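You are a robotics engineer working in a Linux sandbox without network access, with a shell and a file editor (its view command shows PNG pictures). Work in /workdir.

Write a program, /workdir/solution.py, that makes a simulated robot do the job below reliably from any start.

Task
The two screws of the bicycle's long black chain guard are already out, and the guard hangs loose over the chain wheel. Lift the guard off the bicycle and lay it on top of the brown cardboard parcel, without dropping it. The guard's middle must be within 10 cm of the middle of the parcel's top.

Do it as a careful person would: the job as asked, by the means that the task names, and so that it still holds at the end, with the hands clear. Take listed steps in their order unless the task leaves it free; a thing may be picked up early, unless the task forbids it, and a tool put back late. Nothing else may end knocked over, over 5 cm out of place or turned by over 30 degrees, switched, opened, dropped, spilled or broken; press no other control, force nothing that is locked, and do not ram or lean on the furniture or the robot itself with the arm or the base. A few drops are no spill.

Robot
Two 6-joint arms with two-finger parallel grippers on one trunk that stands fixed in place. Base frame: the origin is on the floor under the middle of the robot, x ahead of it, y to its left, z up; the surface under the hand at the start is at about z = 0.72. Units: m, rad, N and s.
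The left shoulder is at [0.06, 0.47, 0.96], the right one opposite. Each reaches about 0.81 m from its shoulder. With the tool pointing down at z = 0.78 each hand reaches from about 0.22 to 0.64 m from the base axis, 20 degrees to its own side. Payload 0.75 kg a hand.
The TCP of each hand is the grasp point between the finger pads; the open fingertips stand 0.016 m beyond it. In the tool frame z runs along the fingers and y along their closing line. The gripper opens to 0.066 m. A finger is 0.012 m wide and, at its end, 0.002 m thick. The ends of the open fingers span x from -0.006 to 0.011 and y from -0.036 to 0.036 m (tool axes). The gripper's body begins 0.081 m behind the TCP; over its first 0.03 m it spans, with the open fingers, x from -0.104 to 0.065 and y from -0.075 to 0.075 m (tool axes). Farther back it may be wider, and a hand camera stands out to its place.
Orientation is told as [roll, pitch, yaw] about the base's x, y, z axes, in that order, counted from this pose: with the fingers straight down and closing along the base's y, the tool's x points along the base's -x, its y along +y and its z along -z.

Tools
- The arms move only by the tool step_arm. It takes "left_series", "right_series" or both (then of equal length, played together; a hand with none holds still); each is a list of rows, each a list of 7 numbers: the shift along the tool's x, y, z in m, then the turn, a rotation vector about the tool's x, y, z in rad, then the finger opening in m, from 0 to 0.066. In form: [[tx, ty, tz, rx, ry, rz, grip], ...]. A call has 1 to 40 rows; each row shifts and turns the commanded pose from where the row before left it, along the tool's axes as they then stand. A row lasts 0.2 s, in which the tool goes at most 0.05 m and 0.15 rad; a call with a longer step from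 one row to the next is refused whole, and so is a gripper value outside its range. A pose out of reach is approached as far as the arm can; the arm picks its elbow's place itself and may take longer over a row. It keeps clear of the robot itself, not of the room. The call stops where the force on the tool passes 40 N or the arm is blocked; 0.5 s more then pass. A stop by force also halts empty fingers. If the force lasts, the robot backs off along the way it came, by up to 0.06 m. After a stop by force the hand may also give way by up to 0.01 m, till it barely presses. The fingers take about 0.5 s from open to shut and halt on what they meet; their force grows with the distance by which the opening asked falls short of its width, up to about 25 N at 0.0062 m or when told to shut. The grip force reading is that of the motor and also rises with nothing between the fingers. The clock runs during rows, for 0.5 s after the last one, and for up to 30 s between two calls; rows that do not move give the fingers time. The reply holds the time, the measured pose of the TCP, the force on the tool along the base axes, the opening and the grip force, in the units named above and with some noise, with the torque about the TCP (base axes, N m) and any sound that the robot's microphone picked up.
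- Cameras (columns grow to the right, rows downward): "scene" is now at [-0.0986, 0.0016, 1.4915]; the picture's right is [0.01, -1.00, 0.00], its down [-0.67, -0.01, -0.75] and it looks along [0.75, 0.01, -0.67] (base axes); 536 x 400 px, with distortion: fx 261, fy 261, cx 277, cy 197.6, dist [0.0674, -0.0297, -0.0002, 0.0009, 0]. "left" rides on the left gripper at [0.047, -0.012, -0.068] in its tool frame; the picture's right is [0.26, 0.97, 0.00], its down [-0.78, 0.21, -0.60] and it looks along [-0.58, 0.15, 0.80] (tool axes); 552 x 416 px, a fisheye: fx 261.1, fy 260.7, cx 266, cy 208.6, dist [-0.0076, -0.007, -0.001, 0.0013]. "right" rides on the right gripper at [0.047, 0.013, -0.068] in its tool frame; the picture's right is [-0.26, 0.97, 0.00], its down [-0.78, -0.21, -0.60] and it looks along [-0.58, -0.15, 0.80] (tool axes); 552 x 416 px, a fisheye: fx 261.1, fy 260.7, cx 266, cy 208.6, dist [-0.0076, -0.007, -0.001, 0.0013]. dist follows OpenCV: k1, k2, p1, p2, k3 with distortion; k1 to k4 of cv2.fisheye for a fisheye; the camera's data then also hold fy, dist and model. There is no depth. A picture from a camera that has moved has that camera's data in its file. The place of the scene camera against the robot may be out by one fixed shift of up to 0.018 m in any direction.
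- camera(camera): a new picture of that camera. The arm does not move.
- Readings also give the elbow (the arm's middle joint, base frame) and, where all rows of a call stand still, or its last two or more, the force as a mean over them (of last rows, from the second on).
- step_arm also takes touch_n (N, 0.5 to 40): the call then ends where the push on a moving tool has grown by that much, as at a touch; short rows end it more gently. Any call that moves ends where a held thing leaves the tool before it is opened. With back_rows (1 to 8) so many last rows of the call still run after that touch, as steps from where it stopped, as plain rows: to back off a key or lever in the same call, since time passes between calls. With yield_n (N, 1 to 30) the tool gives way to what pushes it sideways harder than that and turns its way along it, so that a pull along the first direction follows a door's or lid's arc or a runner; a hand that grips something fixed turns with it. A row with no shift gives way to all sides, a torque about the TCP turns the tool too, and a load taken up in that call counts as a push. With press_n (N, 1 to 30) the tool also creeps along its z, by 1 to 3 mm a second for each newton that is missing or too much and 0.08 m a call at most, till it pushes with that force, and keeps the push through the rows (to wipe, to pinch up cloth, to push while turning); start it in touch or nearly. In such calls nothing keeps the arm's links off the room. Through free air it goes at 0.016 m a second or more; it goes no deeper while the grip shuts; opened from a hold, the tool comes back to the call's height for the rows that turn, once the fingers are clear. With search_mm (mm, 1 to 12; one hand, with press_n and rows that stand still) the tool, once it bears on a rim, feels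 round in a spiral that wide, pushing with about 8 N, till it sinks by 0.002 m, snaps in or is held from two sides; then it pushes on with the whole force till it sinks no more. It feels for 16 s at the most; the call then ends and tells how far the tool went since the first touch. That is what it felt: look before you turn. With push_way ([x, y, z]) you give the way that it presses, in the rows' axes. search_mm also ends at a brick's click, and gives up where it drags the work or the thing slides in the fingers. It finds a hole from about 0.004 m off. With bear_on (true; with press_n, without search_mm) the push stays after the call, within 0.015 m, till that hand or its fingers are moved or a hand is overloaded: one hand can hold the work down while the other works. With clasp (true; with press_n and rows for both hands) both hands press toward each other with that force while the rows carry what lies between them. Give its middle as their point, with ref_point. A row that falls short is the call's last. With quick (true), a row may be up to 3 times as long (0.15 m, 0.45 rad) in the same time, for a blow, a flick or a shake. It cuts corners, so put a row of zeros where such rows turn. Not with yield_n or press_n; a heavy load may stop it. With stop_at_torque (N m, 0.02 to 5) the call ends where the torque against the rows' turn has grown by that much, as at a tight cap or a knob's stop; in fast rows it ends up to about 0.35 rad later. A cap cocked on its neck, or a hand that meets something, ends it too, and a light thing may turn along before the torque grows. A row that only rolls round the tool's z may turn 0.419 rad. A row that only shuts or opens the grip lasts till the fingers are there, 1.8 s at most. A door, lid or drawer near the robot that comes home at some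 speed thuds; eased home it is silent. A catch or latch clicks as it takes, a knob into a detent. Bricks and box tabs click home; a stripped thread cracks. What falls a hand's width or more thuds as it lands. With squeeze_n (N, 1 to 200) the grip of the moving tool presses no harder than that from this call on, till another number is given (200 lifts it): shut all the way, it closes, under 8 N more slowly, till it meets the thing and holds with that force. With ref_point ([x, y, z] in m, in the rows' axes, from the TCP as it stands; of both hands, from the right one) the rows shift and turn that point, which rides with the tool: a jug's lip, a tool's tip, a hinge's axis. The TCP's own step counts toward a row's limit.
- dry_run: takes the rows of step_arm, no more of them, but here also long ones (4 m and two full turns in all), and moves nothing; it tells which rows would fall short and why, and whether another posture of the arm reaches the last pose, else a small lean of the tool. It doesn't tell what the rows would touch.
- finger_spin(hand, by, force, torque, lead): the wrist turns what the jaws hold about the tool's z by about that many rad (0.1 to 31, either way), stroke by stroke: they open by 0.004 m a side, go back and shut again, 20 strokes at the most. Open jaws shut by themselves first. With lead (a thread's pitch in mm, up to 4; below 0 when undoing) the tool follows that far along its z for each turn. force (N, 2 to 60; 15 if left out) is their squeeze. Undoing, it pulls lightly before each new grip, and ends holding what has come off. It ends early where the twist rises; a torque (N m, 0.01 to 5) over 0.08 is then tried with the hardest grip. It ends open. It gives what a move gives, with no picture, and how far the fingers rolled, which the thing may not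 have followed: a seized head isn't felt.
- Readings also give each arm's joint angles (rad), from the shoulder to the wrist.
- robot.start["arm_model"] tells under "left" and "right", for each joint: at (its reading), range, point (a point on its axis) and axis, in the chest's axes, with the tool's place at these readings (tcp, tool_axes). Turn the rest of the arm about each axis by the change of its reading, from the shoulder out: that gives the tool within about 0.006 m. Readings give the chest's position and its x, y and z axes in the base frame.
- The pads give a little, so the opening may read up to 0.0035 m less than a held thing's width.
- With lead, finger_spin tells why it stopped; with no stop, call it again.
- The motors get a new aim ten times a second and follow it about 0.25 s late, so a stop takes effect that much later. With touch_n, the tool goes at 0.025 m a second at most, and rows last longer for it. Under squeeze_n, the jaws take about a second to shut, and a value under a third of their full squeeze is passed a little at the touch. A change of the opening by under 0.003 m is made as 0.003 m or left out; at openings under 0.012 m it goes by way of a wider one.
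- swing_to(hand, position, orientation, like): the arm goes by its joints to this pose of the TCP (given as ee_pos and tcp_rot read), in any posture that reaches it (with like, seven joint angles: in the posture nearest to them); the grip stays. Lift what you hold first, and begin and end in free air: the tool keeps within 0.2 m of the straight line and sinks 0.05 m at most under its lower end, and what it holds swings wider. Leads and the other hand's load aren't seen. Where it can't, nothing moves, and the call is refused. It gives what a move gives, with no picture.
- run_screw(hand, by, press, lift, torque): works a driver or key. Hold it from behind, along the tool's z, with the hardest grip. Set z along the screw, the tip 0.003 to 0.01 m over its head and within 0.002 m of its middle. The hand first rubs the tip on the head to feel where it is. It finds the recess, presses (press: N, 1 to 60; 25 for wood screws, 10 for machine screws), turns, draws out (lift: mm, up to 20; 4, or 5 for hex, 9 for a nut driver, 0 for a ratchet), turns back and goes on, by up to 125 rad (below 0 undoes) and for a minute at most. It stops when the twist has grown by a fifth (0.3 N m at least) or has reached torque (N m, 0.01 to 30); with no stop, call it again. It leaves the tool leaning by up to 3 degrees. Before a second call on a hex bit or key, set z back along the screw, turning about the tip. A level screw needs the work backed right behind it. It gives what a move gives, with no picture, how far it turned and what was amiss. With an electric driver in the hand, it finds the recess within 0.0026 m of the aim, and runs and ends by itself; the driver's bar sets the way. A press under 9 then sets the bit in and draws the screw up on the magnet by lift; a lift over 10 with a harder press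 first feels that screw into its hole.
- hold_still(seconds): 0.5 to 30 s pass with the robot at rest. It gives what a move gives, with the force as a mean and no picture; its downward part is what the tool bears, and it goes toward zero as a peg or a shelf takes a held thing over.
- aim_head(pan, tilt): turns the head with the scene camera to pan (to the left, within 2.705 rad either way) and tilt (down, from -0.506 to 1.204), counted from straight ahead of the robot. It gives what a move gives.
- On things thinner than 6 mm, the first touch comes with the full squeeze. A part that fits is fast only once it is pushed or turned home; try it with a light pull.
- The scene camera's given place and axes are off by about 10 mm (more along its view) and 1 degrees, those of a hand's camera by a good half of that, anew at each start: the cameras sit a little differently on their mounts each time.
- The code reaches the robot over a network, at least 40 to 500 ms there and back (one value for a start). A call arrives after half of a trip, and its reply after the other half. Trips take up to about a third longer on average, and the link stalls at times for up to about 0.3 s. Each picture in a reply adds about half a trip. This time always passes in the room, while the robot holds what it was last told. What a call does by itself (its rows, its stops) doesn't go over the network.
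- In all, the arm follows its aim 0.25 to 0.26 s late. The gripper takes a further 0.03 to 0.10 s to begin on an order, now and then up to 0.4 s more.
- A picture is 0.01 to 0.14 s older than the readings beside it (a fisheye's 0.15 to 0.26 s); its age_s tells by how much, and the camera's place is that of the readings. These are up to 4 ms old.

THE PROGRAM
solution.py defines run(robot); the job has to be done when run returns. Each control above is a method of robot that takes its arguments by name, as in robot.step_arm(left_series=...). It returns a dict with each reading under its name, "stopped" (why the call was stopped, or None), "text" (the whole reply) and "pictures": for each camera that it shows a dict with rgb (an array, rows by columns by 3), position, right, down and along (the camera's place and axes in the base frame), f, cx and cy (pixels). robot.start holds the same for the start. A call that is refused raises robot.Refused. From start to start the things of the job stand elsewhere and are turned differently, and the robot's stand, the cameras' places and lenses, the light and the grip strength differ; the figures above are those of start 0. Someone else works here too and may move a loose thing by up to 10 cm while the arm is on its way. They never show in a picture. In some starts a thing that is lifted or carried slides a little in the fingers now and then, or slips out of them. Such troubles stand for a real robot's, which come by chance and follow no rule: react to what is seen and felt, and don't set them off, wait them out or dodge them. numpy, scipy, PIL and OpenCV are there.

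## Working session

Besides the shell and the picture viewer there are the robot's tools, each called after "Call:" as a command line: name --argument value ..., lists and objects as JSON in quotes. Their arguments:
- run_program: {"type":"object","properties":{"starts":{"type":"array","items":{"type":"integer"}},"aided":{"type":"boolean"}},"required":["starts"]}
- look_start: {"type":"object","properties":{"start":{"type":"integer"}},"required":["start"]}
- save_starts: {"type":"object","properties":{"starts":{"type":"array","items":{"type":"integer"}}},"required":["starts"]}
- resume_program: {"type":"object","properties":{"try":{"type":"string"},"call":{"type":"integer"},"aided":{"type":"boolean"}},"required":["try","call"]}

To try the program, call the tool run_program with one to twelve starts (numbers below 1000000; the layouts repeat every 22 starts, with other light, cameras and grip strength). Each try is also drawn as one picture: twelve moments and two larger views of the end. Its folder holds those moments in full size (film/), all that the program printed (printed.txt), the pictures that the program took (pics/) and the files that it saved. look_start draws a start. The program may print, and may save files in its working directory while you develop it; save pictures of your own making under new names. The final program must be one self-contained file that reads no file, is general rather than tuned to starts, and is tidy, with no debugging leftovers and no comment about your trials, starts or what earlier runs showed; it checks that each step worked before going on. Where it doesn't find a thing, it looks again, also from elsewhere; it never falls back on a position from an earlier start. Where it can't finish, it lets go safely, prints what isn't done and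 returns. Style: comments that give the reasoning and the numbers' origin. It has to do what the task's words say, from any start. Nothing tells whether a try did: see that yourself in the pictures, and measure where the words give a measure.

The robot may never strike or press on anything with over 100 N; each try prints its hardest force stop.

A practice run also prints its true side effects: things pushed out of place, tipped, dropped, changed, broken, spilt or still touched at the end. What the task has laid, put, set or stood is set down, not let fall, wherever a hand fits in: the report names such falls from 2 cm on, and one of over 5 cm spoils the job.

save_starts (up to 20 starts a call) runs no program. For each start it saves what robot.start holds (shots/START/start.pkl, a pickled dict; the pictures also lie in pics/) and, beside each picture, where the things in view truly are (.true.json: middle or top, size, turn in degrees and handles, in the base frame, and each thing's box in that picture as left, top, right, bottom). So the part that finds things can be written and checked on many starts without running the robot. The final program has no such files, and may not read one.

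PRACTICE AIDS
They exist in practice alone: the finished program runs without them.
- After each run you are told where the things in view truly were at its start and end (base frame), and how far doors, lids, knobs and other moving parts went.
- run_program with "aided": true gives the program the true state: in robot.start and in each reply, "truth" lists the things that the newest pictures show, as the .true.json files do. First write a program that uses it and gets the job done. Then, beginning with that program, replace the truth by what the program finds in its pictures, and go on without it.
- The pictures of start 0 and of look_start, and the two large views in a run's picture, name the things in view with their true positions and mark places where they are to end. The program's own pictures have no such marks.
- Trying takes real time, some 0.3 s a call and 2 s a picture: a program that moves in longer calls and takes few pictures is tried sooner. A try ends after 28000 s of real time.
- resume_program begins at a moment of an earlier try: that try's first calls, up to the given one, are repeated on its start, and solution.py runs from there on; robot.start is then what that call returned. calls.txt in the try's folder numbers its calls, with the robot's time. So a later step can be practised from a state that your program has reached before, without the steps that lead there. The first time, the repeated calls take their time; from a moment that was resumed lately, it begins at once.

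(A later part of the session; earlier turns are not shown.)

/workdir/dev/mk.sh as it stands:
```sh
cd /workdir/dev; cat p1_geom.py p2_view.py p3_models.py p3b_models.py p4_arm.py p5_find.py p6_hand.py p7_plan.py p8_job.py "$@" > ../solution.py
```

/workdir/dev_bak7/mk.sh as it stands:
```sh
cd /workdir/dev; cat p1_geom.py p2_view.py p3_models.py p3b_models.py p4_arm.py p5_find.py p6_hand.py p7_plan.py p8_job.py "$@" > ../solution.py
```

```bash
cd /workdir/dev; cat p4_arm.py p5_find.py
```

```text
# ---------------------------------------------------------------- arms

class Arm:
    """Kinematics and bulk of one arm.

    Lengths and limits are those of robot.start["arm_model"], the limits less about 0.1 rad.
    The wrist stays bent its first way, by 0.2 rad or more: a straight one cannot follow rows.
    """

    UPPER, FORE, HAND = np.array([0.0596, 0, 0.3]), 0.3, 0.2
    LOW = np.array([-2.6, -1.7, 0.45, -2.95, 0.2, -2.95])
    HIGH = np.array([2.6, 1.18, 3.0, 2.95, 2.12, 2.95])
    LEVERS = np.array([5, 5, 4, 2, 2, 2])       # about how far a rad moves the load (dm)
    # Folded with the fingers down, as the robot usually waits, or turned aside from there.
    RESTS = np.array([[waist, lean, 1.585, 0, 1.9, 0]
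                      for waist in np.arange(-1.2, 1.3, 0.3) for lean in (-0.34, -0.55)])
    STRETCHED = 1.35                # with less at the elbow, friction tends to stop the arm
    # Rail, motor, wrist and the two cameras: (x, y, z, radius) in the tool frame.
    BODY = np.array([[0, y, -0.09, 0.023] for y in (-0.056, -0.028, 0, 0.028, 0.056)]
                    + [[0, 0, -0.12, 0.04], [0, 0, -0.16, 0.04], [0, 0, -0.2, 0.045],
                       [-0.05, 0, -0.105, 0.028], [-0.085, 0, -0.12, 0.034], [0.05, 0, -0.077, 0.022]])
    FINGER = np.array([[0.004, 0.002, 0.012, 0.005], [0.002, 0.006, -0.001, 0.008],
                       [0, 0.01, -0.016, 0.012], [0, 0.015, -0.036, 0.017], [0, 0.017, -0.06, 0.02]])

    def __init__(self, side):
        self.sign = -1 if side == "left" else 1
        self.shoulder = np.array([0.06, -0.47 * self.sign, 0.96])

    def links(self, q):
        """Tool pose and elbow at one set of joint angles, or at a stack."""
        q = np.moveaxis(np.asarray(q), -1, 0)
        R = about(self.sign * Z, q[0]) @ about(Y, q[1])
        elbow = self.shoulder + R @ self.UPPER
        R = R @ about(Y, q[2])
        wrist = elbow + self.FORE * R[..., 2]
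        R = R @ about(self.sign * Z, q[3]) @ about(Y, q[4]) @ about(self.sign * Z, q[5])
        return pose(R, wrist + self.HAND * R[..., 2]), elbow

    def solve(self, T):
        """Joint angles for one tool pose or a stack; NaN where it is out of reach."""
        upper, lean = np.linalg.norm(self.UPPER), np.arctan2(self.UPPER[0], self.UPPER[2])
        x, y, z = np.moveaxis(T[..., :3, 3] - self.HAND * T[..., :3, 2] - self.shoulder, -1, 0)
        fold = (x * x + y * y + z * z - upper ** 2 - self.FORE ** 2) / (2 * upper * self.FORE)
        fold, waist = np.arccos(np.clip(fold, -1, 1)), np.arctan2(y, x)
        rise = (np.arctan2(np.hypot(x, y), z)
                - np.arctan2(self.FORE * np.sin(fold), upper + self.FORE * np.cos(fold)))
        W = np.swapaxes(about(Z, waist) @ about(Y, rise + fold), -1, -2) @ T[..., :3, :3]
        q = np.stack([self.sign * waist, rise - lean, fold + lean,
                      self.sign * np.arctan2(W[..., 1, 2], W[..., 0, 2]),
                      np.arccos(np.clip(W[..., 2, 2], -1, 1)),
                      self.sign * np.arctan2(W[..., 2, 1], -W[..., 2, 0])], -1)
        return np.where(((q > self.LOW) & (q < self.HIGH)).all(-1, keepdims=True), q, np.nan)

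    def strain(self, q):
        """A cost for a stretched arm, and for joints with no room left for corrections."""
        left = np.minimum(q - self.LOW, self.HIGH - q) / [0.2, 0.2, 0.3, 0.3, 0.35, 0.3]
        stretch = np.maximum(self.STRETCHED - q[..., 2], 0) / 0.6
        return np.nan_to_num((np.clip(1 - left, 0, 1) ** 2).sum(-1) + stretch ** 2, nan=np.inf)

    def gripper(self, opening):
        """Balls (x, y, z, radius) that cover the hand, in the tool frame."""
        finger = self.FINGER + [0, opening / 2, 0, 0]
        return np.vstack([finger, finger * [1, -1, 1, 1], self.BODY])

    def balls(self, q, load):
        """Centres and radii of the balls of `load` (tool frame) and of the two long links."""
        T, elbow = self.links(q)
        wrist = T[..., :3, 3] - self.HAND * T[..., :3, 2]
        share = np.linspace(0, 1, 8)[1:, None]
        fore = wrist[..., None, :] + share * (elbow - wrist)[..., None, :]
        upper = elbow[..., None, :] + share[:5] * (self.shoulder - elbow)[..., None, :]
        return (np.concatenate([apply(T, load[:, :3]), fore, upper], -2),
                np.r_[load[:, 3], np.full(12, 0.042)])


def box_gap(points, T, half):
    """Signed distance of points from a box about the pose T."""
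    out = np.abs((points - T[:3, 3]) @ T[:3, :3]) - half
    return np.linalg.norm(np.maximum(out, 0), axis=-1) + np.minimum(out.max(-1), 0)


class Room:
    """What an arm has to keep clear of: balls, boxes and the counter."""

    # The robot's shoulder plate, and its neck with the head, as far out as dry_run finds that it
    # refuses to go; round each shoulder it keeps 0.1 m free.
    TRUNK = [(pose(position=[-0.026, 0, 0.78]), np.array([0.2, 0.595, 0.09])),
             (pose(position=[-0.14, 0, 1.25]), np.array([0.092, 0.092, 0.342]))]

    def __init__(self, balls, boxes=()):
        self.radii, self.tree, self.boxes = balls[:, 3], cKDTree(balls[:, :3]), boxes

    def gap(self, points):
        far, index = self.tree.query(points, distance_upper_bound=0.17)
        gap = np.minimum(far - np.append(self.radii, 0)[index], points[..., 2] - TABLE)
        return np.minimum.reduce([gap] + [box_gap(points, *box) for box in self.boxes])

    def gaps(self, arm, q, load):
        """The gaps of all the balls of the arm and its load, for a stack of joint angles."""
        centres, radii = arm.balls(q, load)
        # Its own body is placed exactly, so that needs a third of the margin of what a camera placed.
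        shoulder = np.linalg.norm(centres - arm.shoulder + 0.03 * Z, axis=-1) - 0.1
        shoulder[..., -12:] = np.inf
        trunk = np.minimum.reduce([shoulder] + [box_gap(centres, *box) for box in self.TRUNK])
        gaps = np.minimum(self.gap(centres) - radii, 3 * (trunk - radii))
        # What the hand holds must also keep off the arm's own links.
        own = np.min([np.linalg.norm(centres[..., :-12, :] - centres[..., [i], :], axis=-1) for i in range(-10, 0)], 0)
        gaps[..., :-12] = np.minimum(gaps[..., :-12], own - radii[:-12] - 0.02)
        # And with the wrist over the shoulder the first joint would have to spin to follow the tool.
        wrist = np.linalg.norm((centres[..., -12, :] - arm.shoulder)[..., :2], axis=-1)
        gaps[..., -12] = np.minimum(gaps[..., -12], wrist - 0.06)
        return gaps

    def clearance(self, arm, q, load):
        """The least of those gaps; minus infinity for a pose that is out of reach."""
        gap, reached = np.full(q.shape[:-1], -np.inf), ~np.isnan(q[..., 0])
        if reached.any():
            gap[reached] = self.gaps(arm, q[reached], load).min(-1)
        return gap


def between(a, b, step=0.03):
    """Joint angles from a to b, both included, at most `step` rad apart."""
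    return np.linspace(a, b, int(np.abs(b - a).max() / step) + 2)


def through(corners):
    """Closely spaced joint angles along a path that is given by its corners."""
    return np.vstack([corners[0]] + [between(a, b)[1:] for a, b in zip(corners, corners[1:])])


def eased(arm, room, load, path, count=40):
    """The path pulled taut like a rubber band that everything near it pushes away."""
    run = np.r_[0, np.cumsum(np.linalg.norm(np.diff(path, axis=0) * Arm.LEVERS, axis=1) + 1e-9)]
    band = np.column_stack([np.interp(np.linspace(0, run[-1], count), run, joint) for joint in path.T])

    def energy(inner):
        band[1:-1] = inner.reshape(-1, 6) / Arm.LEVERS
        gaps = room.gaps(arm, band[1:-1, None] + 0.002 * np.eye(7, 6, -1), load)
        crowd = (np.maximum(1 - gaps / 0.06, 0) ** 6).sum(-1) ** 0.5    # mainly the nearest ball's
        legs = np.diff(band, axis=0) * Arm.LEVERS
        slope = (crowd[:, 1:] - crowd[:, :1]) / 0.002 / Arm.LEVERS - 2 * np.diff(legs, axis=0)
        return crowd[:, 0].sum() + (legs ** 2).sum(), slope.ravel()

    limits = np.column_stack([np.minimum(arm.LOW, path.min(0)), np.maximum(arm.HIGH, path.max(0))])
    best = minimize(energy, (band[1:-1] * Arm.LEVERS).ravel(), jac=True, method="L-BFGS-B",
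                    bounds=np.tile(limits * Arm.LEVERS[:, None], (count - 2, 1)), options={"maxfun": 50})
    band[1:-1] = best.x.reshape(-1, 6) / Arm.LEVERS
    return through(band)


def find_way(arm, room, load, start, goal, margin):
    """A joint path that keeps `margin` from the room, or None (RRT-connect).

    A ball that is closer than that at an end only has to draw away as the path leaves the end.
    """
    ends, chance = np.array([start, goal]), np.random.default_rng(0)
    low, high = np.minimum(arm.LOW, ends.min(0)), np.maximum(arm.HIGH, ends.max(0))
    balls, tight = arm.balls(ends, load)[0], room.gaps(arm, ends, load)

    def spare(q):
        away = np.linalg.norm(arm.balls(q, load)[0][:, None] - balls, axis=-1)
        needed = np.minimum(tight, np.maximum(tight.min(1, keepdims=True), 0.005)) - 0.003 + 0.2 * away
        return (room.gaps(arm, q, load) - np.minimum(margin, needed.min(1))).min(-1)

    def grow(tree, aim):
        """Adds a branch towards the aim; a tree is a list of paths from its root."""
        near = min(tree, key=lambda path: np.abs(path[-1] - aim) @ Arm.LEVERS)
        line = between(near[-1], aim)
        reached = np.append(spare(line) >= 0, False).argmin()
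        if reached < 2:
            return None
        tree.append(near + [line[reached - 1 if reached == len(line) else reached // 2]])
        return tree[-1]

    def straightened(path):
        """The path pulled straight, a stretch and a few joints at a time."""
        for _ in range(100):
            i, j = np.sort(np.clip(chance.integers(-10, len(path) + 10, 2), 0, len(path) - 1))
            stretch = np.where(chance.random(6) < 0.5, np.linspace(path[i], path[j], j - i + 1), path[i:j + 1])
            if spare(stretch[::2]).min() >= 0:
                path[i:j + 1] = stretch
        return path

    trees, found = ([[start]], [[goal]]), [ends] if spare(through(ends)).min() >= 0 else []
    for attempt in range(0 if found else 800):
        side = attempt % 2
        # Aims lie between the ends, or round an outlying twig: that gets out of narrow places.
        twigs = np.array([path[-1] for path in trees[side]])
        outlying = twigs[(np.abs(twigs - twigs.mean(0)).sum(1) * chance.random(len(twigs))).argmax()]
        middle = outlying if attempt % 6 < 4 else start + chance.random() * (goal - start)
        aims = np.clip(middle + chance.normal(size=(12, 6)) * chance.uniform(0.2, 2) / Arm.LEVERS, low, high)
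        one = grow(trees[side], aims[spare(aims).argmax()])
        other = one and grow(trees[1 - side], one[-1])
        if other and np.allclose(one[-1], other[-1]):
            found.append((one + other[-2::-1])[::1 - 2 * side])
            if len(found) == 5:
                break
    if not found:
        return None
    path = through(min(found, key=lambda way: np.abs(np.diff(way, axis=0)).sum()))
    path = path if found[0] is ends else straightened(path)
    band = eased(arm, room, load, path)
    DBG.way(arm, room, load, path, band, spare(band).min(), margin)
    return band if spare(band).min() > -0.005 else path     # a band can jump over something thin


# ---------------------------------------------------------------- finding things

def standing(xs, ys, yaws, T=np.eye(4)):
    """All poses that T takes when it is turned about the vertical and shifted over a grid."""
    x, y, yaw = (grid.ravel() for grid in np.meshgrid(xs, ys, yaws))
    return pose(about(Z, yaw), np.column_stack([x, y, 0 * x])) @ T


def upright(T, height):
    """T set level at this height."""
    return pose(turn(np.arctan2(T[1, 0], T[0, 0]) * Z), [*T[:2, 3], height])


def leaders(poses, merits, count, apart):
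    """The best poses, leaving out those within `apart` (m) of a better one."""
    marks, merits, best = apply(poses, np.array([[-0.2, 0, 0], [0.2, 0, 0]])), merits.copy(), []
    for _ in range(count):
        i = merits.argmax()
        best.append(poses[i])
        merits[np.linalg.norm(marks - marks[i], axis=-1).max(1) < apart] = -np.inf
    return best


def sampled(view, chart, poses, points):
    """Mean of a chart over a model's points, for each of many poses."""
    return np.concatenate([chart[view.cell(view.project(apply(part, points)))].mean(1)
                           for part in np.array_split(poses, len(poses) // 4000 + 1)])


def dark_streaks(view, width):
    """1 where the picture is much darker than its surroundings within `width` px."""
    disc = cv2.getStructuringElement(cv2.MORPH_ELLIPSE, (width, width))
    around = cv2.morphologyEx(view.grey, cv2.MORPH_CLOSE, disc)
    return np.clip(3 * (1 - view.grey / (around + 0.05)) - 0.9, 0, 1) * (view.grey < 0.45)


def find_bicycle(view, last=None):
    """The bicycle's pose, from its dark tubes and tyres; `last` unless it has clearly moved."""
    still = 0 if last is None else align(view, BICYCLE, last, [0.005] * 3 + [0.01] * 3, Bicycle.CRANK, (3, 2), 400)[1]
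    if still > 0.55:
        return last
    streaks = dark_streaks(view, 27)
    chart = np.where(view.usable, cv2.GaussianBlur(streaks, (0, 0), 5), 0.15)
    poses = standing(np.arange(0.3, 1.1, 0.04), np.arange(-0.9, 0.9, 0.03), np.radians(np.arange(-170, -9, 4)))
    # The guard's side has to face the robot; seen end on, the bicycle would fit any one streak.
    poses = poses[(unit(poses[:, :2, 3] - view.eye[:2]) * poses[:, :2, 1]).sum(1) > 0.3]
    fits = [align(view, BICYCLE, T, [0.03, 0.03, 0.012, 0.015, 0.015, 0.05], Bicycle.CRANK, swarm=1200)
            for T in leaders(poses, sampled(view, chart, poses, BICYCLE.spine), 4, 0.08)]
    T, support = max(fits, key=lambda fit: fit[1])
    # It stands level; a tilt in the fit is the camera's, so only the crank's place is kept.
    T, hubs = upright(pose(T[:3, :3], apply(T, Bicycle.CRANK)), 0), [Bicycle.REAR, Bicycle.FRONT]
    # Two fits of a bicycle that has not moved put its hubs up to 3 cm apart.
    moved = last is None or np.linalg.norm(apply(T, hubs) - apply(last, hubs), axis=1).max() > 0.03
    return T if moved and support > max(0.42, 1.4 * still) else last


def find_parcel(view):
    """The pose of the parcel's top: the box that covers most cardboard and least counter."""
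    count, _, boxes, middles = cv2.connectedComponentsWithStats((view.cardboard > 0.5).astype(np.uint8))
    worth = (view.cardboard - (1 - view.cardboard) * np.clip((view.grey - 0.4) * 5, 0, 1)) * view.usable
    worth = np.ascontiguousarray(worth[::2, ::2], np.float32)

    def cover(corners):
        mask = np.zeros(worth.shape, np.uint8)
        cv2.fillConvexPoly(mask, cv2.convexHull(np.int32(np.clip(corners, -999, 999) * 4)), 1, shift=3)
        return cv2.mean(worth, mask)[0] * cv2.countNonZero(mask)

    best, most = None, 0
    for blob in 1 + np.argsort(-boxes[1:, 4])[:2]:
        ray = view.rays(middles[blob])[0]
        if ray[2] > -0.2:
            continue
        x, y, _ = view.eye + ray * (TABLE + 0.7 * Parcel.HEIGHT - view.eye[2]) / ray[2]
        near = np.arange(-0.1, 0.101, 0.02)
        poses = standing(x + near, y + near, np.radians(np.arange(0, 180, 12)),
                         pose(position=(TABLE + Parcel.HEIGHT) * Z))
        merits = [cover(corners) for corners in view.project(apply(poses, PARCEL.corners))]
        if max(merits) > most:
            best, most = poses[np.argmax(merits)], max(merits)
    if best is None:
        return None
    T, support = align(view, PARCEL, best, [0.015, 0.015, 0.005, 0.015, 0.015, 0.1], swarm=1000)
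    return upright(T, TABLE + Parcel.HEIGHT) if support > 0.45 else None


def known_dark(view, bicycle, before=None):
    """1 where the bicycle is, or where an earlier picture already showed something dark."""
    known = np.zeros(view.grey.shape, np.uint8)
    for u, v in view.project(BICYCLE.balls(bicycle)[:, :3]):
        cv2.circle(known, (int(u), int(v)), 5, 1, -1)
    if before is None:
        return known
    # The head only turns between pictures, so any likely distance maps one onto the other.
    rays = view.rays(np.indices(known.shape)[::-1].reshape(2, -1).T)
    cells = before.cell(before.project(view.eye + 0.85 * rays))
    dark = cv2.dilate(dark_streaks(before, 45) * (1 - before.cardboard), np.ones((5, 5))) > 0.3
    return np.where(before.usable[cells], dark[cells], known.ravel()).reshape(known.shape)


def find_crank(view, bicycle, last):
    """The crank's angle: where a dark arm and pedal show that the frame does not account for."""
    chart = cv2.GaussianBlur(dark_streaks(view, 27), (0, 0), 2)
    chart[(known_dark(view, bicycle) > 0) | (view.usable == 0)] = 0.3
    turns = np.radians(np.arange(-90, 91, 3))
    merits = [sum(sampled(view, chart, bicycle[None], along(corners, 0.01)[0][-10:])[0]
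                  for corners, _ in BICYCLE.crank(last + by)) for by in turns]
    return last + turns[np.argmax(merits - 0.15 * np.abs(turns))]


def find_guard(view, bicycle, parcel, last, before):
    """The guard on the bicycle, about where it last was, or lying anywhere: (score, pose).

    The score adds darkness and edges, up to 1 each; other things get some 1.2 at best.
    """
    T, support = align(view, LIT_GUARD, bicycle @ Bicycle.HANGING, [0.012] * 3 + [0.04, 0.03, 0.03], swarm=1200)
    if support > 0.62:
        return 2, T
    # Its glossy hollow side looks grey, so off the cardboard a little darkness is enough.
    dark = cv2.GaussianBlur(np.minimum(dark_streaks(view, 45) * (3 - 2 * view.cardboard), 1), (0, 0), 1.5)
    known = known_dark(view, bicycle, before)
    inside = np.where(view.usable, np.where(known, 0.4 * dark, dark), 0.3)
    outside = dark * view.usable * (1 - known)
    fringe = np.vstack([GUARD.sheet[::12, 0] + 0.02 * GUARD.sheet[::12, 2] * [1, 1, 0],
                        GUARD.bend[::12, 0] + 0.025 * GUARD.bend[::12, 2]])
    fringe = fringe[[cv2.pointPolygonTest(GUARD.plate, tuple(p[:2]), True) < -0.01 for p in fringe]]

    def merit(poses):
        """Dark within the outline and none just outside it; and not in or behind the parcel."""
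        sight = apply(poses, GUARD.inside[::8])[:, :, None]
        sight = sight + np.arange(0, 0.3, 0.05)[:, None] * unit(view.eye - sight)
        hidden = (box_gap(sight, *PARCEL.box(parcel)) < -0.025).any(2).mean(1)
        return sampled(view, inside, poses, GUARD.inside[::2]) - 0.7 * sampled(view, outside, poses, fringe) - hidden

    # Height, and (roll, pitch): face up, face down or on its flange on the counter; leaning on
    # something; or on the parcel, where face up it rests like a roof.
    rests = ((0.02, [(0, 0), (180, 0), (-90, 0)]), (0.09, product((0, 180), (-25, 0, 25))),
             (Parcel.HEIGHT + 0.012, [(20, 0), (180, 0)]))
    spots, starts = standing(np.arange(0.16, 1, 0.015), np.arange(-0.9, 0.9, 0.015), [0]), []
    for height, attitudes in rests:
        places = shifted(spots, (TABLE + height) * Z)
        places = places[np.argsort(-sampled(view, inside, places, 0.01 * np.eye(3)))[:300]]
        for attitude in attitudes:
            tilted = pose(Rotation.from_euler("xy", attitude, degrees=True).as_matrix()) @ pose(position=-Guard.WEIGHT)
            poses = (places[:, None] @ standing([0], [0], np.radians(np.arange(0, 360, 5)), tilted)).reshape(-1, 4, 4)
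            poses = poses[np.argsort(-sampled(view, inside, poses, GUARD.inside[::4]))[:2000]]
            starts += leaders(poses, merit(poses), 2, 0.1)
    starts = np.array(starts)
    starts = list(starts[np.argsort(-merit(starts))[:12]]) + ([] if last is None else [last])
    fits = [align(view, GUARD, T, [0.012] * 3 + [0.2, 0.1, 0.06], swarm=1000) for T in starts]
    scores = merit(np.array([T for T, _ in fits])) + [support for _, support in fits]
    return scores.max(), fits[scores.argmax()][0]
```

```bash
cd /workdir/dev; cat p6_hand.py p7_plan.py; sh mk.sh dbgrun.py
```

```text
# ---------------------------------------------------------------- moving a hand

class Setback(Exception):
    """A step did not work out; the job looks again and goes on from what it then sees."""


class Hand:
    """One arm with its gripper and camera, moved by joint paths that are sent as tool rows."""

    # Friction lets each joint's command swing this far (rad) before the joint turns back;
    # measured in free air. At the shoulder that is 2 cm at the tool, so it is fed forward.
    PLAY = np.array([0.004, 0.036, 0.011, 0.003, 0.006, 0.003])
    FAST, STEADY, SLOW = 0.035, 0.02, 0.005     # m per row: empty, carrying, near things
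    OPEN = 0.066

    def __init__(self, robot, side):
        self.robot, self.side, self.arm = robot, side, Arm(side)
        self.read(robot.start)
        self.aim, self.opening, self.home = self.tool, self.width, self.q
        self.bias, self.slack = np.zeros(6), np.zeros(6)
        # The camera sits up to 18 mm off its stated place; the fingers in view show where.
        view = View(robot.start["pictures"][side])
        self.stated = view.place = inverse(self.tool) @ view.place
        doubt = [0.007, 0.006, 0.008] + [0.006] * 3
        fingers, support = align(view, Fingers(self.width), np.eye(4), doubt, view.eye, (12, 8, 5, 3, 2))
        self.mount = inverse(fingers) @ self.stated if support > 0.5 else self.stated

    def read(self, reply):
        turned = Rotation.from_euler("xyz", reply[self.side + "_tcp_rot"]).as_matrix()
        self.tool = pose(turned @ DOWN, reply[self.side + "_ee_pos"])
        self.q = np.delete(np.array(reply[self.side + "_joint angles"], float), 2)   # 2 is a dummy
        self.width, self.reply = reply[self.side + "_grip_width"], reply

    @property
    def holds(self):
        """Whether the shut fingers have anything between them; the bare plate reads 2.7 mm."""
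        return self.opening == 0 and self.width > 0.0012

    def send(self, aims, **options):
        """Commands these tool poses, a row each. Returns why the robot stopped, or None."""
        rows, at = [], self.aim
        for aim in aims:
            step = inverse(at) @ aim
            spin, shift = turn_of(step[:3, :3]), step[:3, 3]
            parts = int(max(np.linalg.norm(shift) / 0.049, np.linalg.norm(spin) / 0.149)) + 1
            rows += [[*map(float, shift @ turn(spin * i / parts) / parts), *map(float, spin / parts),
                      float(self.opening)] for i in range(parts)]
            at = aim
        for first in range(0, len(rows), 40):
            self.read(self.robot.step_arm(**{self.side + "_series": rows[first:first + 40]}, **options))
            if self.reply["stopped"]:
                # A stop makes the measured pose the commanded one.
                self.aim, self.bias, self.slack = self.tool, np.zeros(6), np.zeros(6)
                return self.reply["stopped"]
            if "out of reach" in self.reply["text"]:
                # A row that falls short ends the call too, and the command stays where it got to.
                self.aim = self.arm.links(self.q + self.bias + self.slack)[0]
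                return "it fell short"
        self.aim = at
        return None

    def follow(self, corners, pace):
        """Runs a joint path from here, easing in and out. Returns why it stopped, or None.

        `pace` is one for the whole path, or one for the leg up to each corner.
        """
        legs = [between(a, b, 0.01) for a, b in zip([self.q, *corners], corners)]
        path, paces = np.vstack(legs), np.repeat(np.broadcast_to(pace, len(legs)), [len(leg) for leg in legs])
        tools = self.arm.links(path)[0]
        spins = Rotation.from_matrix(np.swapaxes(tools[:-1, :3, :3], 1, 2) @ tools[1:, :3, :3]).magnitude()
        # A turn counts as the sweep of the guard's ends, 0.25 m from the fingers.
        steps = np.maximum(np.linalg.norm(np.diff(tools[:, :3, 3], axis=0), axis=1), 0.25 * spins)
        run = np.r_[0, np.cumsum(steps / paces[1:] + 1e-9)]
        ticks = np.arange(int(run[-1]) + 2 + 2 * (steps.sum() > 0.04))
        speed = np.minimum(np.minimum(ticks + 1, ticks[::-1] + 1) / 3, 1)
        marks = np.cumsum(speed) * run[-1] / speed.sum()
        aims, last = [], self.q
        for q in np.column_stack([np.interp(marks, run, joint) for joint in path.T]):
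            sense = np.clip((q - last) / 0.002, -1, 1)
            self.slack = np.clip(self.slack + sense * self.PLAY, -self.PLAY / 2, self.PLAY / 2)
            aims.append(self.arm.links(q + self.bias + self.slack)[0])
            last = q
        stopped = self.send(aims)
        if not stopped:
            # What is left is sag under the load. The cap is worth 11 N with the arm stretched
            # and 25 N with it folded (the shoulder yields about 0.01 rad per N m).
            self.bias = np.clip(self.bias + 0.8 * (last - self.q), -0.07, 0.07)
        return stopped

    def slide(self, goal, pace):
        """Moves the tool straight to a pose. Returns why it stopped, or None."""
        for attempt in range(4):
            start, step = self.tool, inverse(self.tool) @ goal
            shares = np.linspace(0, 1, int(np.linalg.norm(step[:3, 3]) / 0.02) + 2)[1:, None]
            way = self.arm.solve(nudged(start, shares * np.r_[step[:3, 3], turn_of(step[:3, :3])], np.zeros(3)))
            if np.isnan(way).any() or np.abs(np.diff([self.q, *way], axis=0)).max() > 1.0:
                return "out of reach"
            stopped = self.follow(way, self.SLOW / 2 if attempt else pace)
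            if not self.dragged(stopped, start, attempt):
                break
        return stopped

    def dragged(self, stopped, start, attempt):
        """Whether a stop may be due to friction, which alone reads as up to 40 N in some postures.

        If so, a slower attempt gets farther; against an obstacle it does not.
        """
        gained = np.linalg.norm(self.tool[:3, 3] - start[:3, 3])
        return bool(stopped) and "force" in stopped and (attempt == 0 or gained > 0.004)

    def settle(self, goal, within=0.002):
        """Like slide, and repeated for as long as that brings the readings nearer."""
        before = np.inf
        while True:
            stopped = self.slide(goal, self.SLOW)
            short = np.linalg.norm(self.tool[:3, 3] - goal[:3, 3])
            if stopped or not within < short < 0.75 * before:
                return stopped
            before = short

    def grip(self, opening, squeeze=200):
        self.opening = opening
        return self.send([self.aim] * 4, squeeze_n=squeeze)

    def look(self):
        """A hand-camera picture, placed by the calibrated mount, with the fingers masked."""
        self.read(self.robot.hold_still(seconds=0.5))       # the picture is up to 0.26 s old
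        view = View(self.robot.camera(camera=self.side)["pictures"][self.side])
        view.place = self.tool @ self.mount
        for part in Fingers(self.width).hulls():
            view.hide(apply(self.tool, part), 5)
        return view


# ---------------------------------------------------------------- choosing grasps and places

def fingers_at(tip, way, line):
    """Both tool poses whose fingers end at `tip`, point this way and close along this line."""
    # The middle of the fingers' ends lies at x = 0.003, z = 0.017 in the tool frame.
    return [pose(axes(way, side * np.asarray(line)), tip) @ pose(position=[-0.003, 0, -0.017])
            for side in (1, -1)]


class Grasps:
    """A family of grasps in the guard's frame. Rows: cost, tools before and after closing."""

    def __init__(self, openings, widths, hinge, slants, side, looks, rows):
        self.opening, self.release = openings           # going in and going out
        self.widths = widths                            # the fingers' range once they hold
        # The guard is laid face down, at one of these slants on the edge that is away from the
        # hand. That edge, its hinge when let go, is the line y = hinge[0] - hinge[1] * x.
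        self.hinge = np.array([0, hinge[0], Guard.FACE])
        self.rests = pose(about(X, np.radians(180 + np.array(slants))) @ about(Z, hinge[1]))
        costs, before, after = zip(*rows)
        self.costs, self.tools = np.repeat(costs, len(before[0])), np.concatenate(before)
        self.held = inverse(np.concatenate(after))
        # On its way in the tool stops to look, (aside, back) by so much: seen from one side of the
        # closing line, the part between the fingers is not edge on.
        line = self.tools[:, :3, 1] * np.sign(self.tools[:, :3, 1] @ side)[:, None]
        self.looks = np.stack([backed(shifted(self.tools, aside * line), back) for aside, back in looks])


def edge_grasps():
    """One finger on the face and one on the flange's rim, from the flange's side.

    On the bicycle the best room for the inner finger is at x = 0.04, between the chain stay
    and the chain wheel, and only with the hand tilted well off the chain. The camera has to
    look towards the nose: the plain tail does not show where along the guard the hand is.
    """
    def flat(lean):
        return np.array([np.sin(lean), -np.cos(lean), 0])

    def row(cost, x, lean, way, line, swung):
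        # The inner finger passes the rim at 7 mm and reaches 17 mm beyond it.
        depth = 0.017 / np.cos(lean) ** 0.3
        tip = [x, Guard.TOP, Guard.RIM] + axes(way, line) @ [0, -0.022, depth]
        return (cost, fingers_at(tip, way, line)[:1],
                fingers_at([x, Guard.TOP, 0] + depth * flat(lean), flat(swung), -Z)[:1])

    rows = []
    for tilt, lean in product(np.radians([22, 25, 29, 33]), np.radians(np.arange(-60, 41, 4))):
        rows.append(row(((tilt - 0.44) / 0.15) ** 2 + ((lean - 0.2) / 0.8) ** 2, 0.04, lean,
                        np.cos(tilt) * flat(lean) - np.sin(tilt) * Z,
                        -np.cos(tilt) * Z - np.sin(tilt) * np.minimum(flat(lean), 0), lean))
    # A last resort for an arm that comes from far ahead: over the top of the chain wheel. So far
    # from its middle the guard swings in the fingers, until its flange lies along them.
    tilted = about(X, np.radians(34))
    for lean in np.radians([-56, -50, -44]):
        rows.append(row(10, 0.13, lean, tilted @ flat(lean), -tilted @ Z, np.radians(-80)))
    return Grasps((0.058, 0.066), (0.024, 0.053), (-0.0064, 0.148), [-25, -32, -39, -46],
                  Z, [(0.06, 0.1), (0, 0.055), (0, 0.022)], rows)


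def flange_grasps():
    """The flange pinched from the hollow side, 20 of its 30 mm deep."""
    rows = []
    for x in np.arange(-0.02, 0.08, 0.015):
        for lean in np.radians(np.arange(-48, 49, 12)):
            tools = fingers_at([x, Guard.TOP - 0.001, Guard.RIM + 0.02], [np.tan(lean), 0, 1], Y)
            rows.append((((x - Guard.WEIGHT[0]) / 0.05) ** 2 + (lean / 0.9) ** 2, tools, tools))
    return Grasps((0.034, 0.034), (0.0012, 0.008), (Guard.TOP, 0), [0], Y, [(0.045, 0.11), (0, 0.04)], rows)


def belly_grasps():
    """The plate pinched from its free edge, opposite a hand with the edge grasp.

    In mid-air the fingers go on square and 27 mm deep. Face up on the counter the plate is only
    30 mm above it: the hand has to dip 38 degrees, and gets 20 mm between its fingers.
    """
    rows, edge = [], np.array([Guard.WEIGHT[0], -0.013, Guard.FACE])
    for dip, depth, aside in ((0, 0.027, 0), (np.radians(38), 0.02, 0.006)):
        dipped = pose(about(X, -dip), edge) @ pose(position=aside * Z - edge)
        for lean in np.radians(np.arange(-40, 41, 10)):
            tools = fingers_at(edge + depth * Y, [np.tan(lean), 1, 0], Z)[:1]
            rows.append(((lean / 0.7) ** 2 + dip, dipped @ tools, tools))
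    return Grasps((0.04, 0.04), (0.0012, 0.02), (Guard.TOP, 0), [30, 40, 50], Z, [(0.1, 0.1), (0.025, 0.05)], rows)


EDGE, FLANGE, BELLY = edge_grasps(), flange_grasps(), belly_grasps()
HOVER = 0.06                        # height over the parcel at which the carrying ends


def tight(gap, least, ample):
    """A cost for clearance: none from `ample` on, 2 at `least`, and endless below that."""
    return np.where(gap < least, np.inf, 2 * np.clip((ample - gap) / (ample - least), 0, 1) ** 2)


def effort(start, joints):
    """A cost for the way between two postures."""
    return 0.2 * np.nan_to_num(np.abs(joints - start).sum(-1), nan=np.inf)


def unhooking(guard, bicycle):
    """Shifts of the hand that take the guard off the bicycle, counted from the grasp.

    The plate hangs behind the crank arm, and pulled outward it would only turn the crank: so
    it rises in its own plane first. The front bracket holds the nose down until the guard has
    slid some 18 mm forward.
    """
    ahead, up, away = bicycle[:3, 0], unit(Z - guard[2, 2] * guard[:3, 2]), -bicycle[:3, 1]
    steps = [[3, 32, -1], [16, 42, 2], [19, 55, 8], [19, 68, 14], [19, 68, 35], [19, 68, 60]]
    return np.array(steps) / 1000 @ [ahead, up, away]


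def rate_way_in(arm, room, stages, least, ample):
    """The cost of going through these stages (a stack of tool poses each) without a stumble."""
    q = arm.solve(stages)
    smooth = np.abs(np.diff(q, axis=0)).max((0, -1)) < 0.9
    q[:, ~smooth] = np.nan
    return 2 * arm.strain(q).max(0) + tight(room.clearance(arm, q, Arm.BODY).min(0), least, ample)


def resting_poses(family, held, opening):
    """Poses of the guard, in the parcel's frame, at which it or a finger just meets the top.

    It goes face down: face up it would perch on its rim, with the nose hanging below the top.
    The cost is mainly the distance from the middle, and how far the guard still has to sink.
    """
    fingers = apply(inverse(held), np.vstack(Fingers(opening).hulls()))
    spots = np.arange(-0.06, 0.061, 0.02)
    T = np.concatenate([standing(spots, spots, np.radians(np.arange(0, 360, 12)), rest) for rest in family.rests])
    at = apply(T, np.vstack([GUARD.body, fingers]))
    T[:, 2, 3] = -np.where((np.abs(at[..., :2]) < Parcel.HALF).all(-1), at[..., 2], 1).min(1)
    weight = apply(T, Guard.WEIGHT)
    middle = apply(T, family.hinge) - family.hinge[1] * unit(T[:, :3, 1] * [1, 1, 0])
    off = np.linalg.norm(middle[:, :2], axis=1)
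    good = (off < 0.061) & (np.abs(weight) < [*Parcel.HALF - 0.04, 0.032]).all(1)
    return T[good], ((off / 0.04) ** 2 + (weight[:, 2] / 0.025) ** 2 + 0.5 * T[:, 1, 0] ** 2)[good]


def leaving(tool, family, width):
    """Three tool poses on the way out from a guard that has been laid down: open, half, clear.

    Held from the side, the guard lies on the lower pad, which would drag it along. So that finger
    stays put while the other opens; then it tips up to 50 degrees and sinks to the box, so that
    the guard's edge slides down it as it draws away.
    """
    if family is FLANGE:
        return np.stack([tool, backed(tool, 0.02), backed(tool, 0.05)])
    up = tool[..., :3, 1] * np.sign(tool[..., 2:3, 1])
    tip = apply(tool, np.array([0.003, 0, 0.017])) - width / 2 * up
    opened = shifted(tool, (family.release - width) / 2 * up)
    R = turn(unit(np.cross(Z, up)) * (np.radians(50) - np.arccos(up[..., 2:])))
    tipped = pose(R, tip - (R @ tip[..., None])[..., 0]) @ opened
    fingers = np.vstack(Fingers(family.release).hulls())
    lowest = apply(tipped, fingers[fingers[:, 2] > -0.05])[..., 2:].min(-2)    # their roots overhang
    tipped = shifted(tipped, (TABLE + Parcel.HEIGHT - 0.007 - lowest) * Z)
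    return np.stack([opened, tipped, shifted(tipped, 0.004 * Z - 0.035 * unit(up * [1, 1, 0]))])


def rate_places(arm, room, parcel, family, held, opening):
    """Joint angles that lay the guard on the parcel, and their costs. The room lacks the parcel."""
    poses, costs = resting_poses(family, held, opening)
    tools = parcel @ poses @ inverse(held)
    q = arm.solve(np.concatenate([[shifted(tools, HOVER * Z), tools], leaving(tools, family, opening)]))
    body = (box_gap(apply(tools, Arm.BODY[:, :3]), *PARCEL.box(parcel)) - Arm.BODY[:, 3]).min(1)
    costs = costs + 2 * arm.strain(q).max(0) + tight(body, 0, 0.015)
    good = np.isfinite(costs) & (np.abs(np.diff(q, axis=0)).max((0, 2)) < 0.9)
    gap = np.minimum(room.clearance(arm, q[:2, good], np.vstack([Arm.BODY, GUARD.balls(held)])).min(0),
                     room.clearance(arm, q[-1, good], Arm.BODY))
    return q[1, good], costs[good] + 2 * tight(gap, -0.005, 0.045)


def best_meeting(giver, taker, room, bicycle, held):
    """Where to pass the guard in mid-air: (cost, the giver's joints, the taker's grasp)."""
    chance, count = np.random.default_rng(0), 12000
    guards = pose(Rotation.random(count, chance).as_matrix(),
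                  chance.uniform([0.25, -0.25, 1.0], [0.5, 0.25, 1.35], (count, 3)))
    tools = guards @ inverse(held)
    q = giver.arm.solve(np.stack([tools, backed(tools, 0.07)]))
    # Over the counter, which ends some 0.4 m from the bicycle, rather than over the floor.
    outside = np.maximum(-apply(inverse(bicycle), guards[:, :3, 3])[:, 1] - 0.27, 0)
    costs = 2 * giver.arm.strain(q).max(0) + effort(giver.q, q[0]) + (outside / 0.1) ** 2
    good = np.argsort(costs)[:600]
    gap = room.clearance(giver.arm, q[0, good], np.vstack([Arm.BODY, GUARD.balls(held)]))
    square = np.abs(BELLY.tools[:, 2, 2]) < 0.01
    stages = guards[good, None] @ np.stack([*BELLY.looks, BELLY.tools])[:, None, square]
    costs = ((costs[good] + tight(gap, 0.035, 0.08))[:, None] + BELLY.costs[square]
             + effort(taker.q, taker.arm.solve(stages[-1])) + rate_way_in(taker.arm, room, stages, 0.035, 0.08))
    best, number = np.unravel_index(costs.argmin(), costs.shape)
    return costs.min(), q[0, good[best]], number
```

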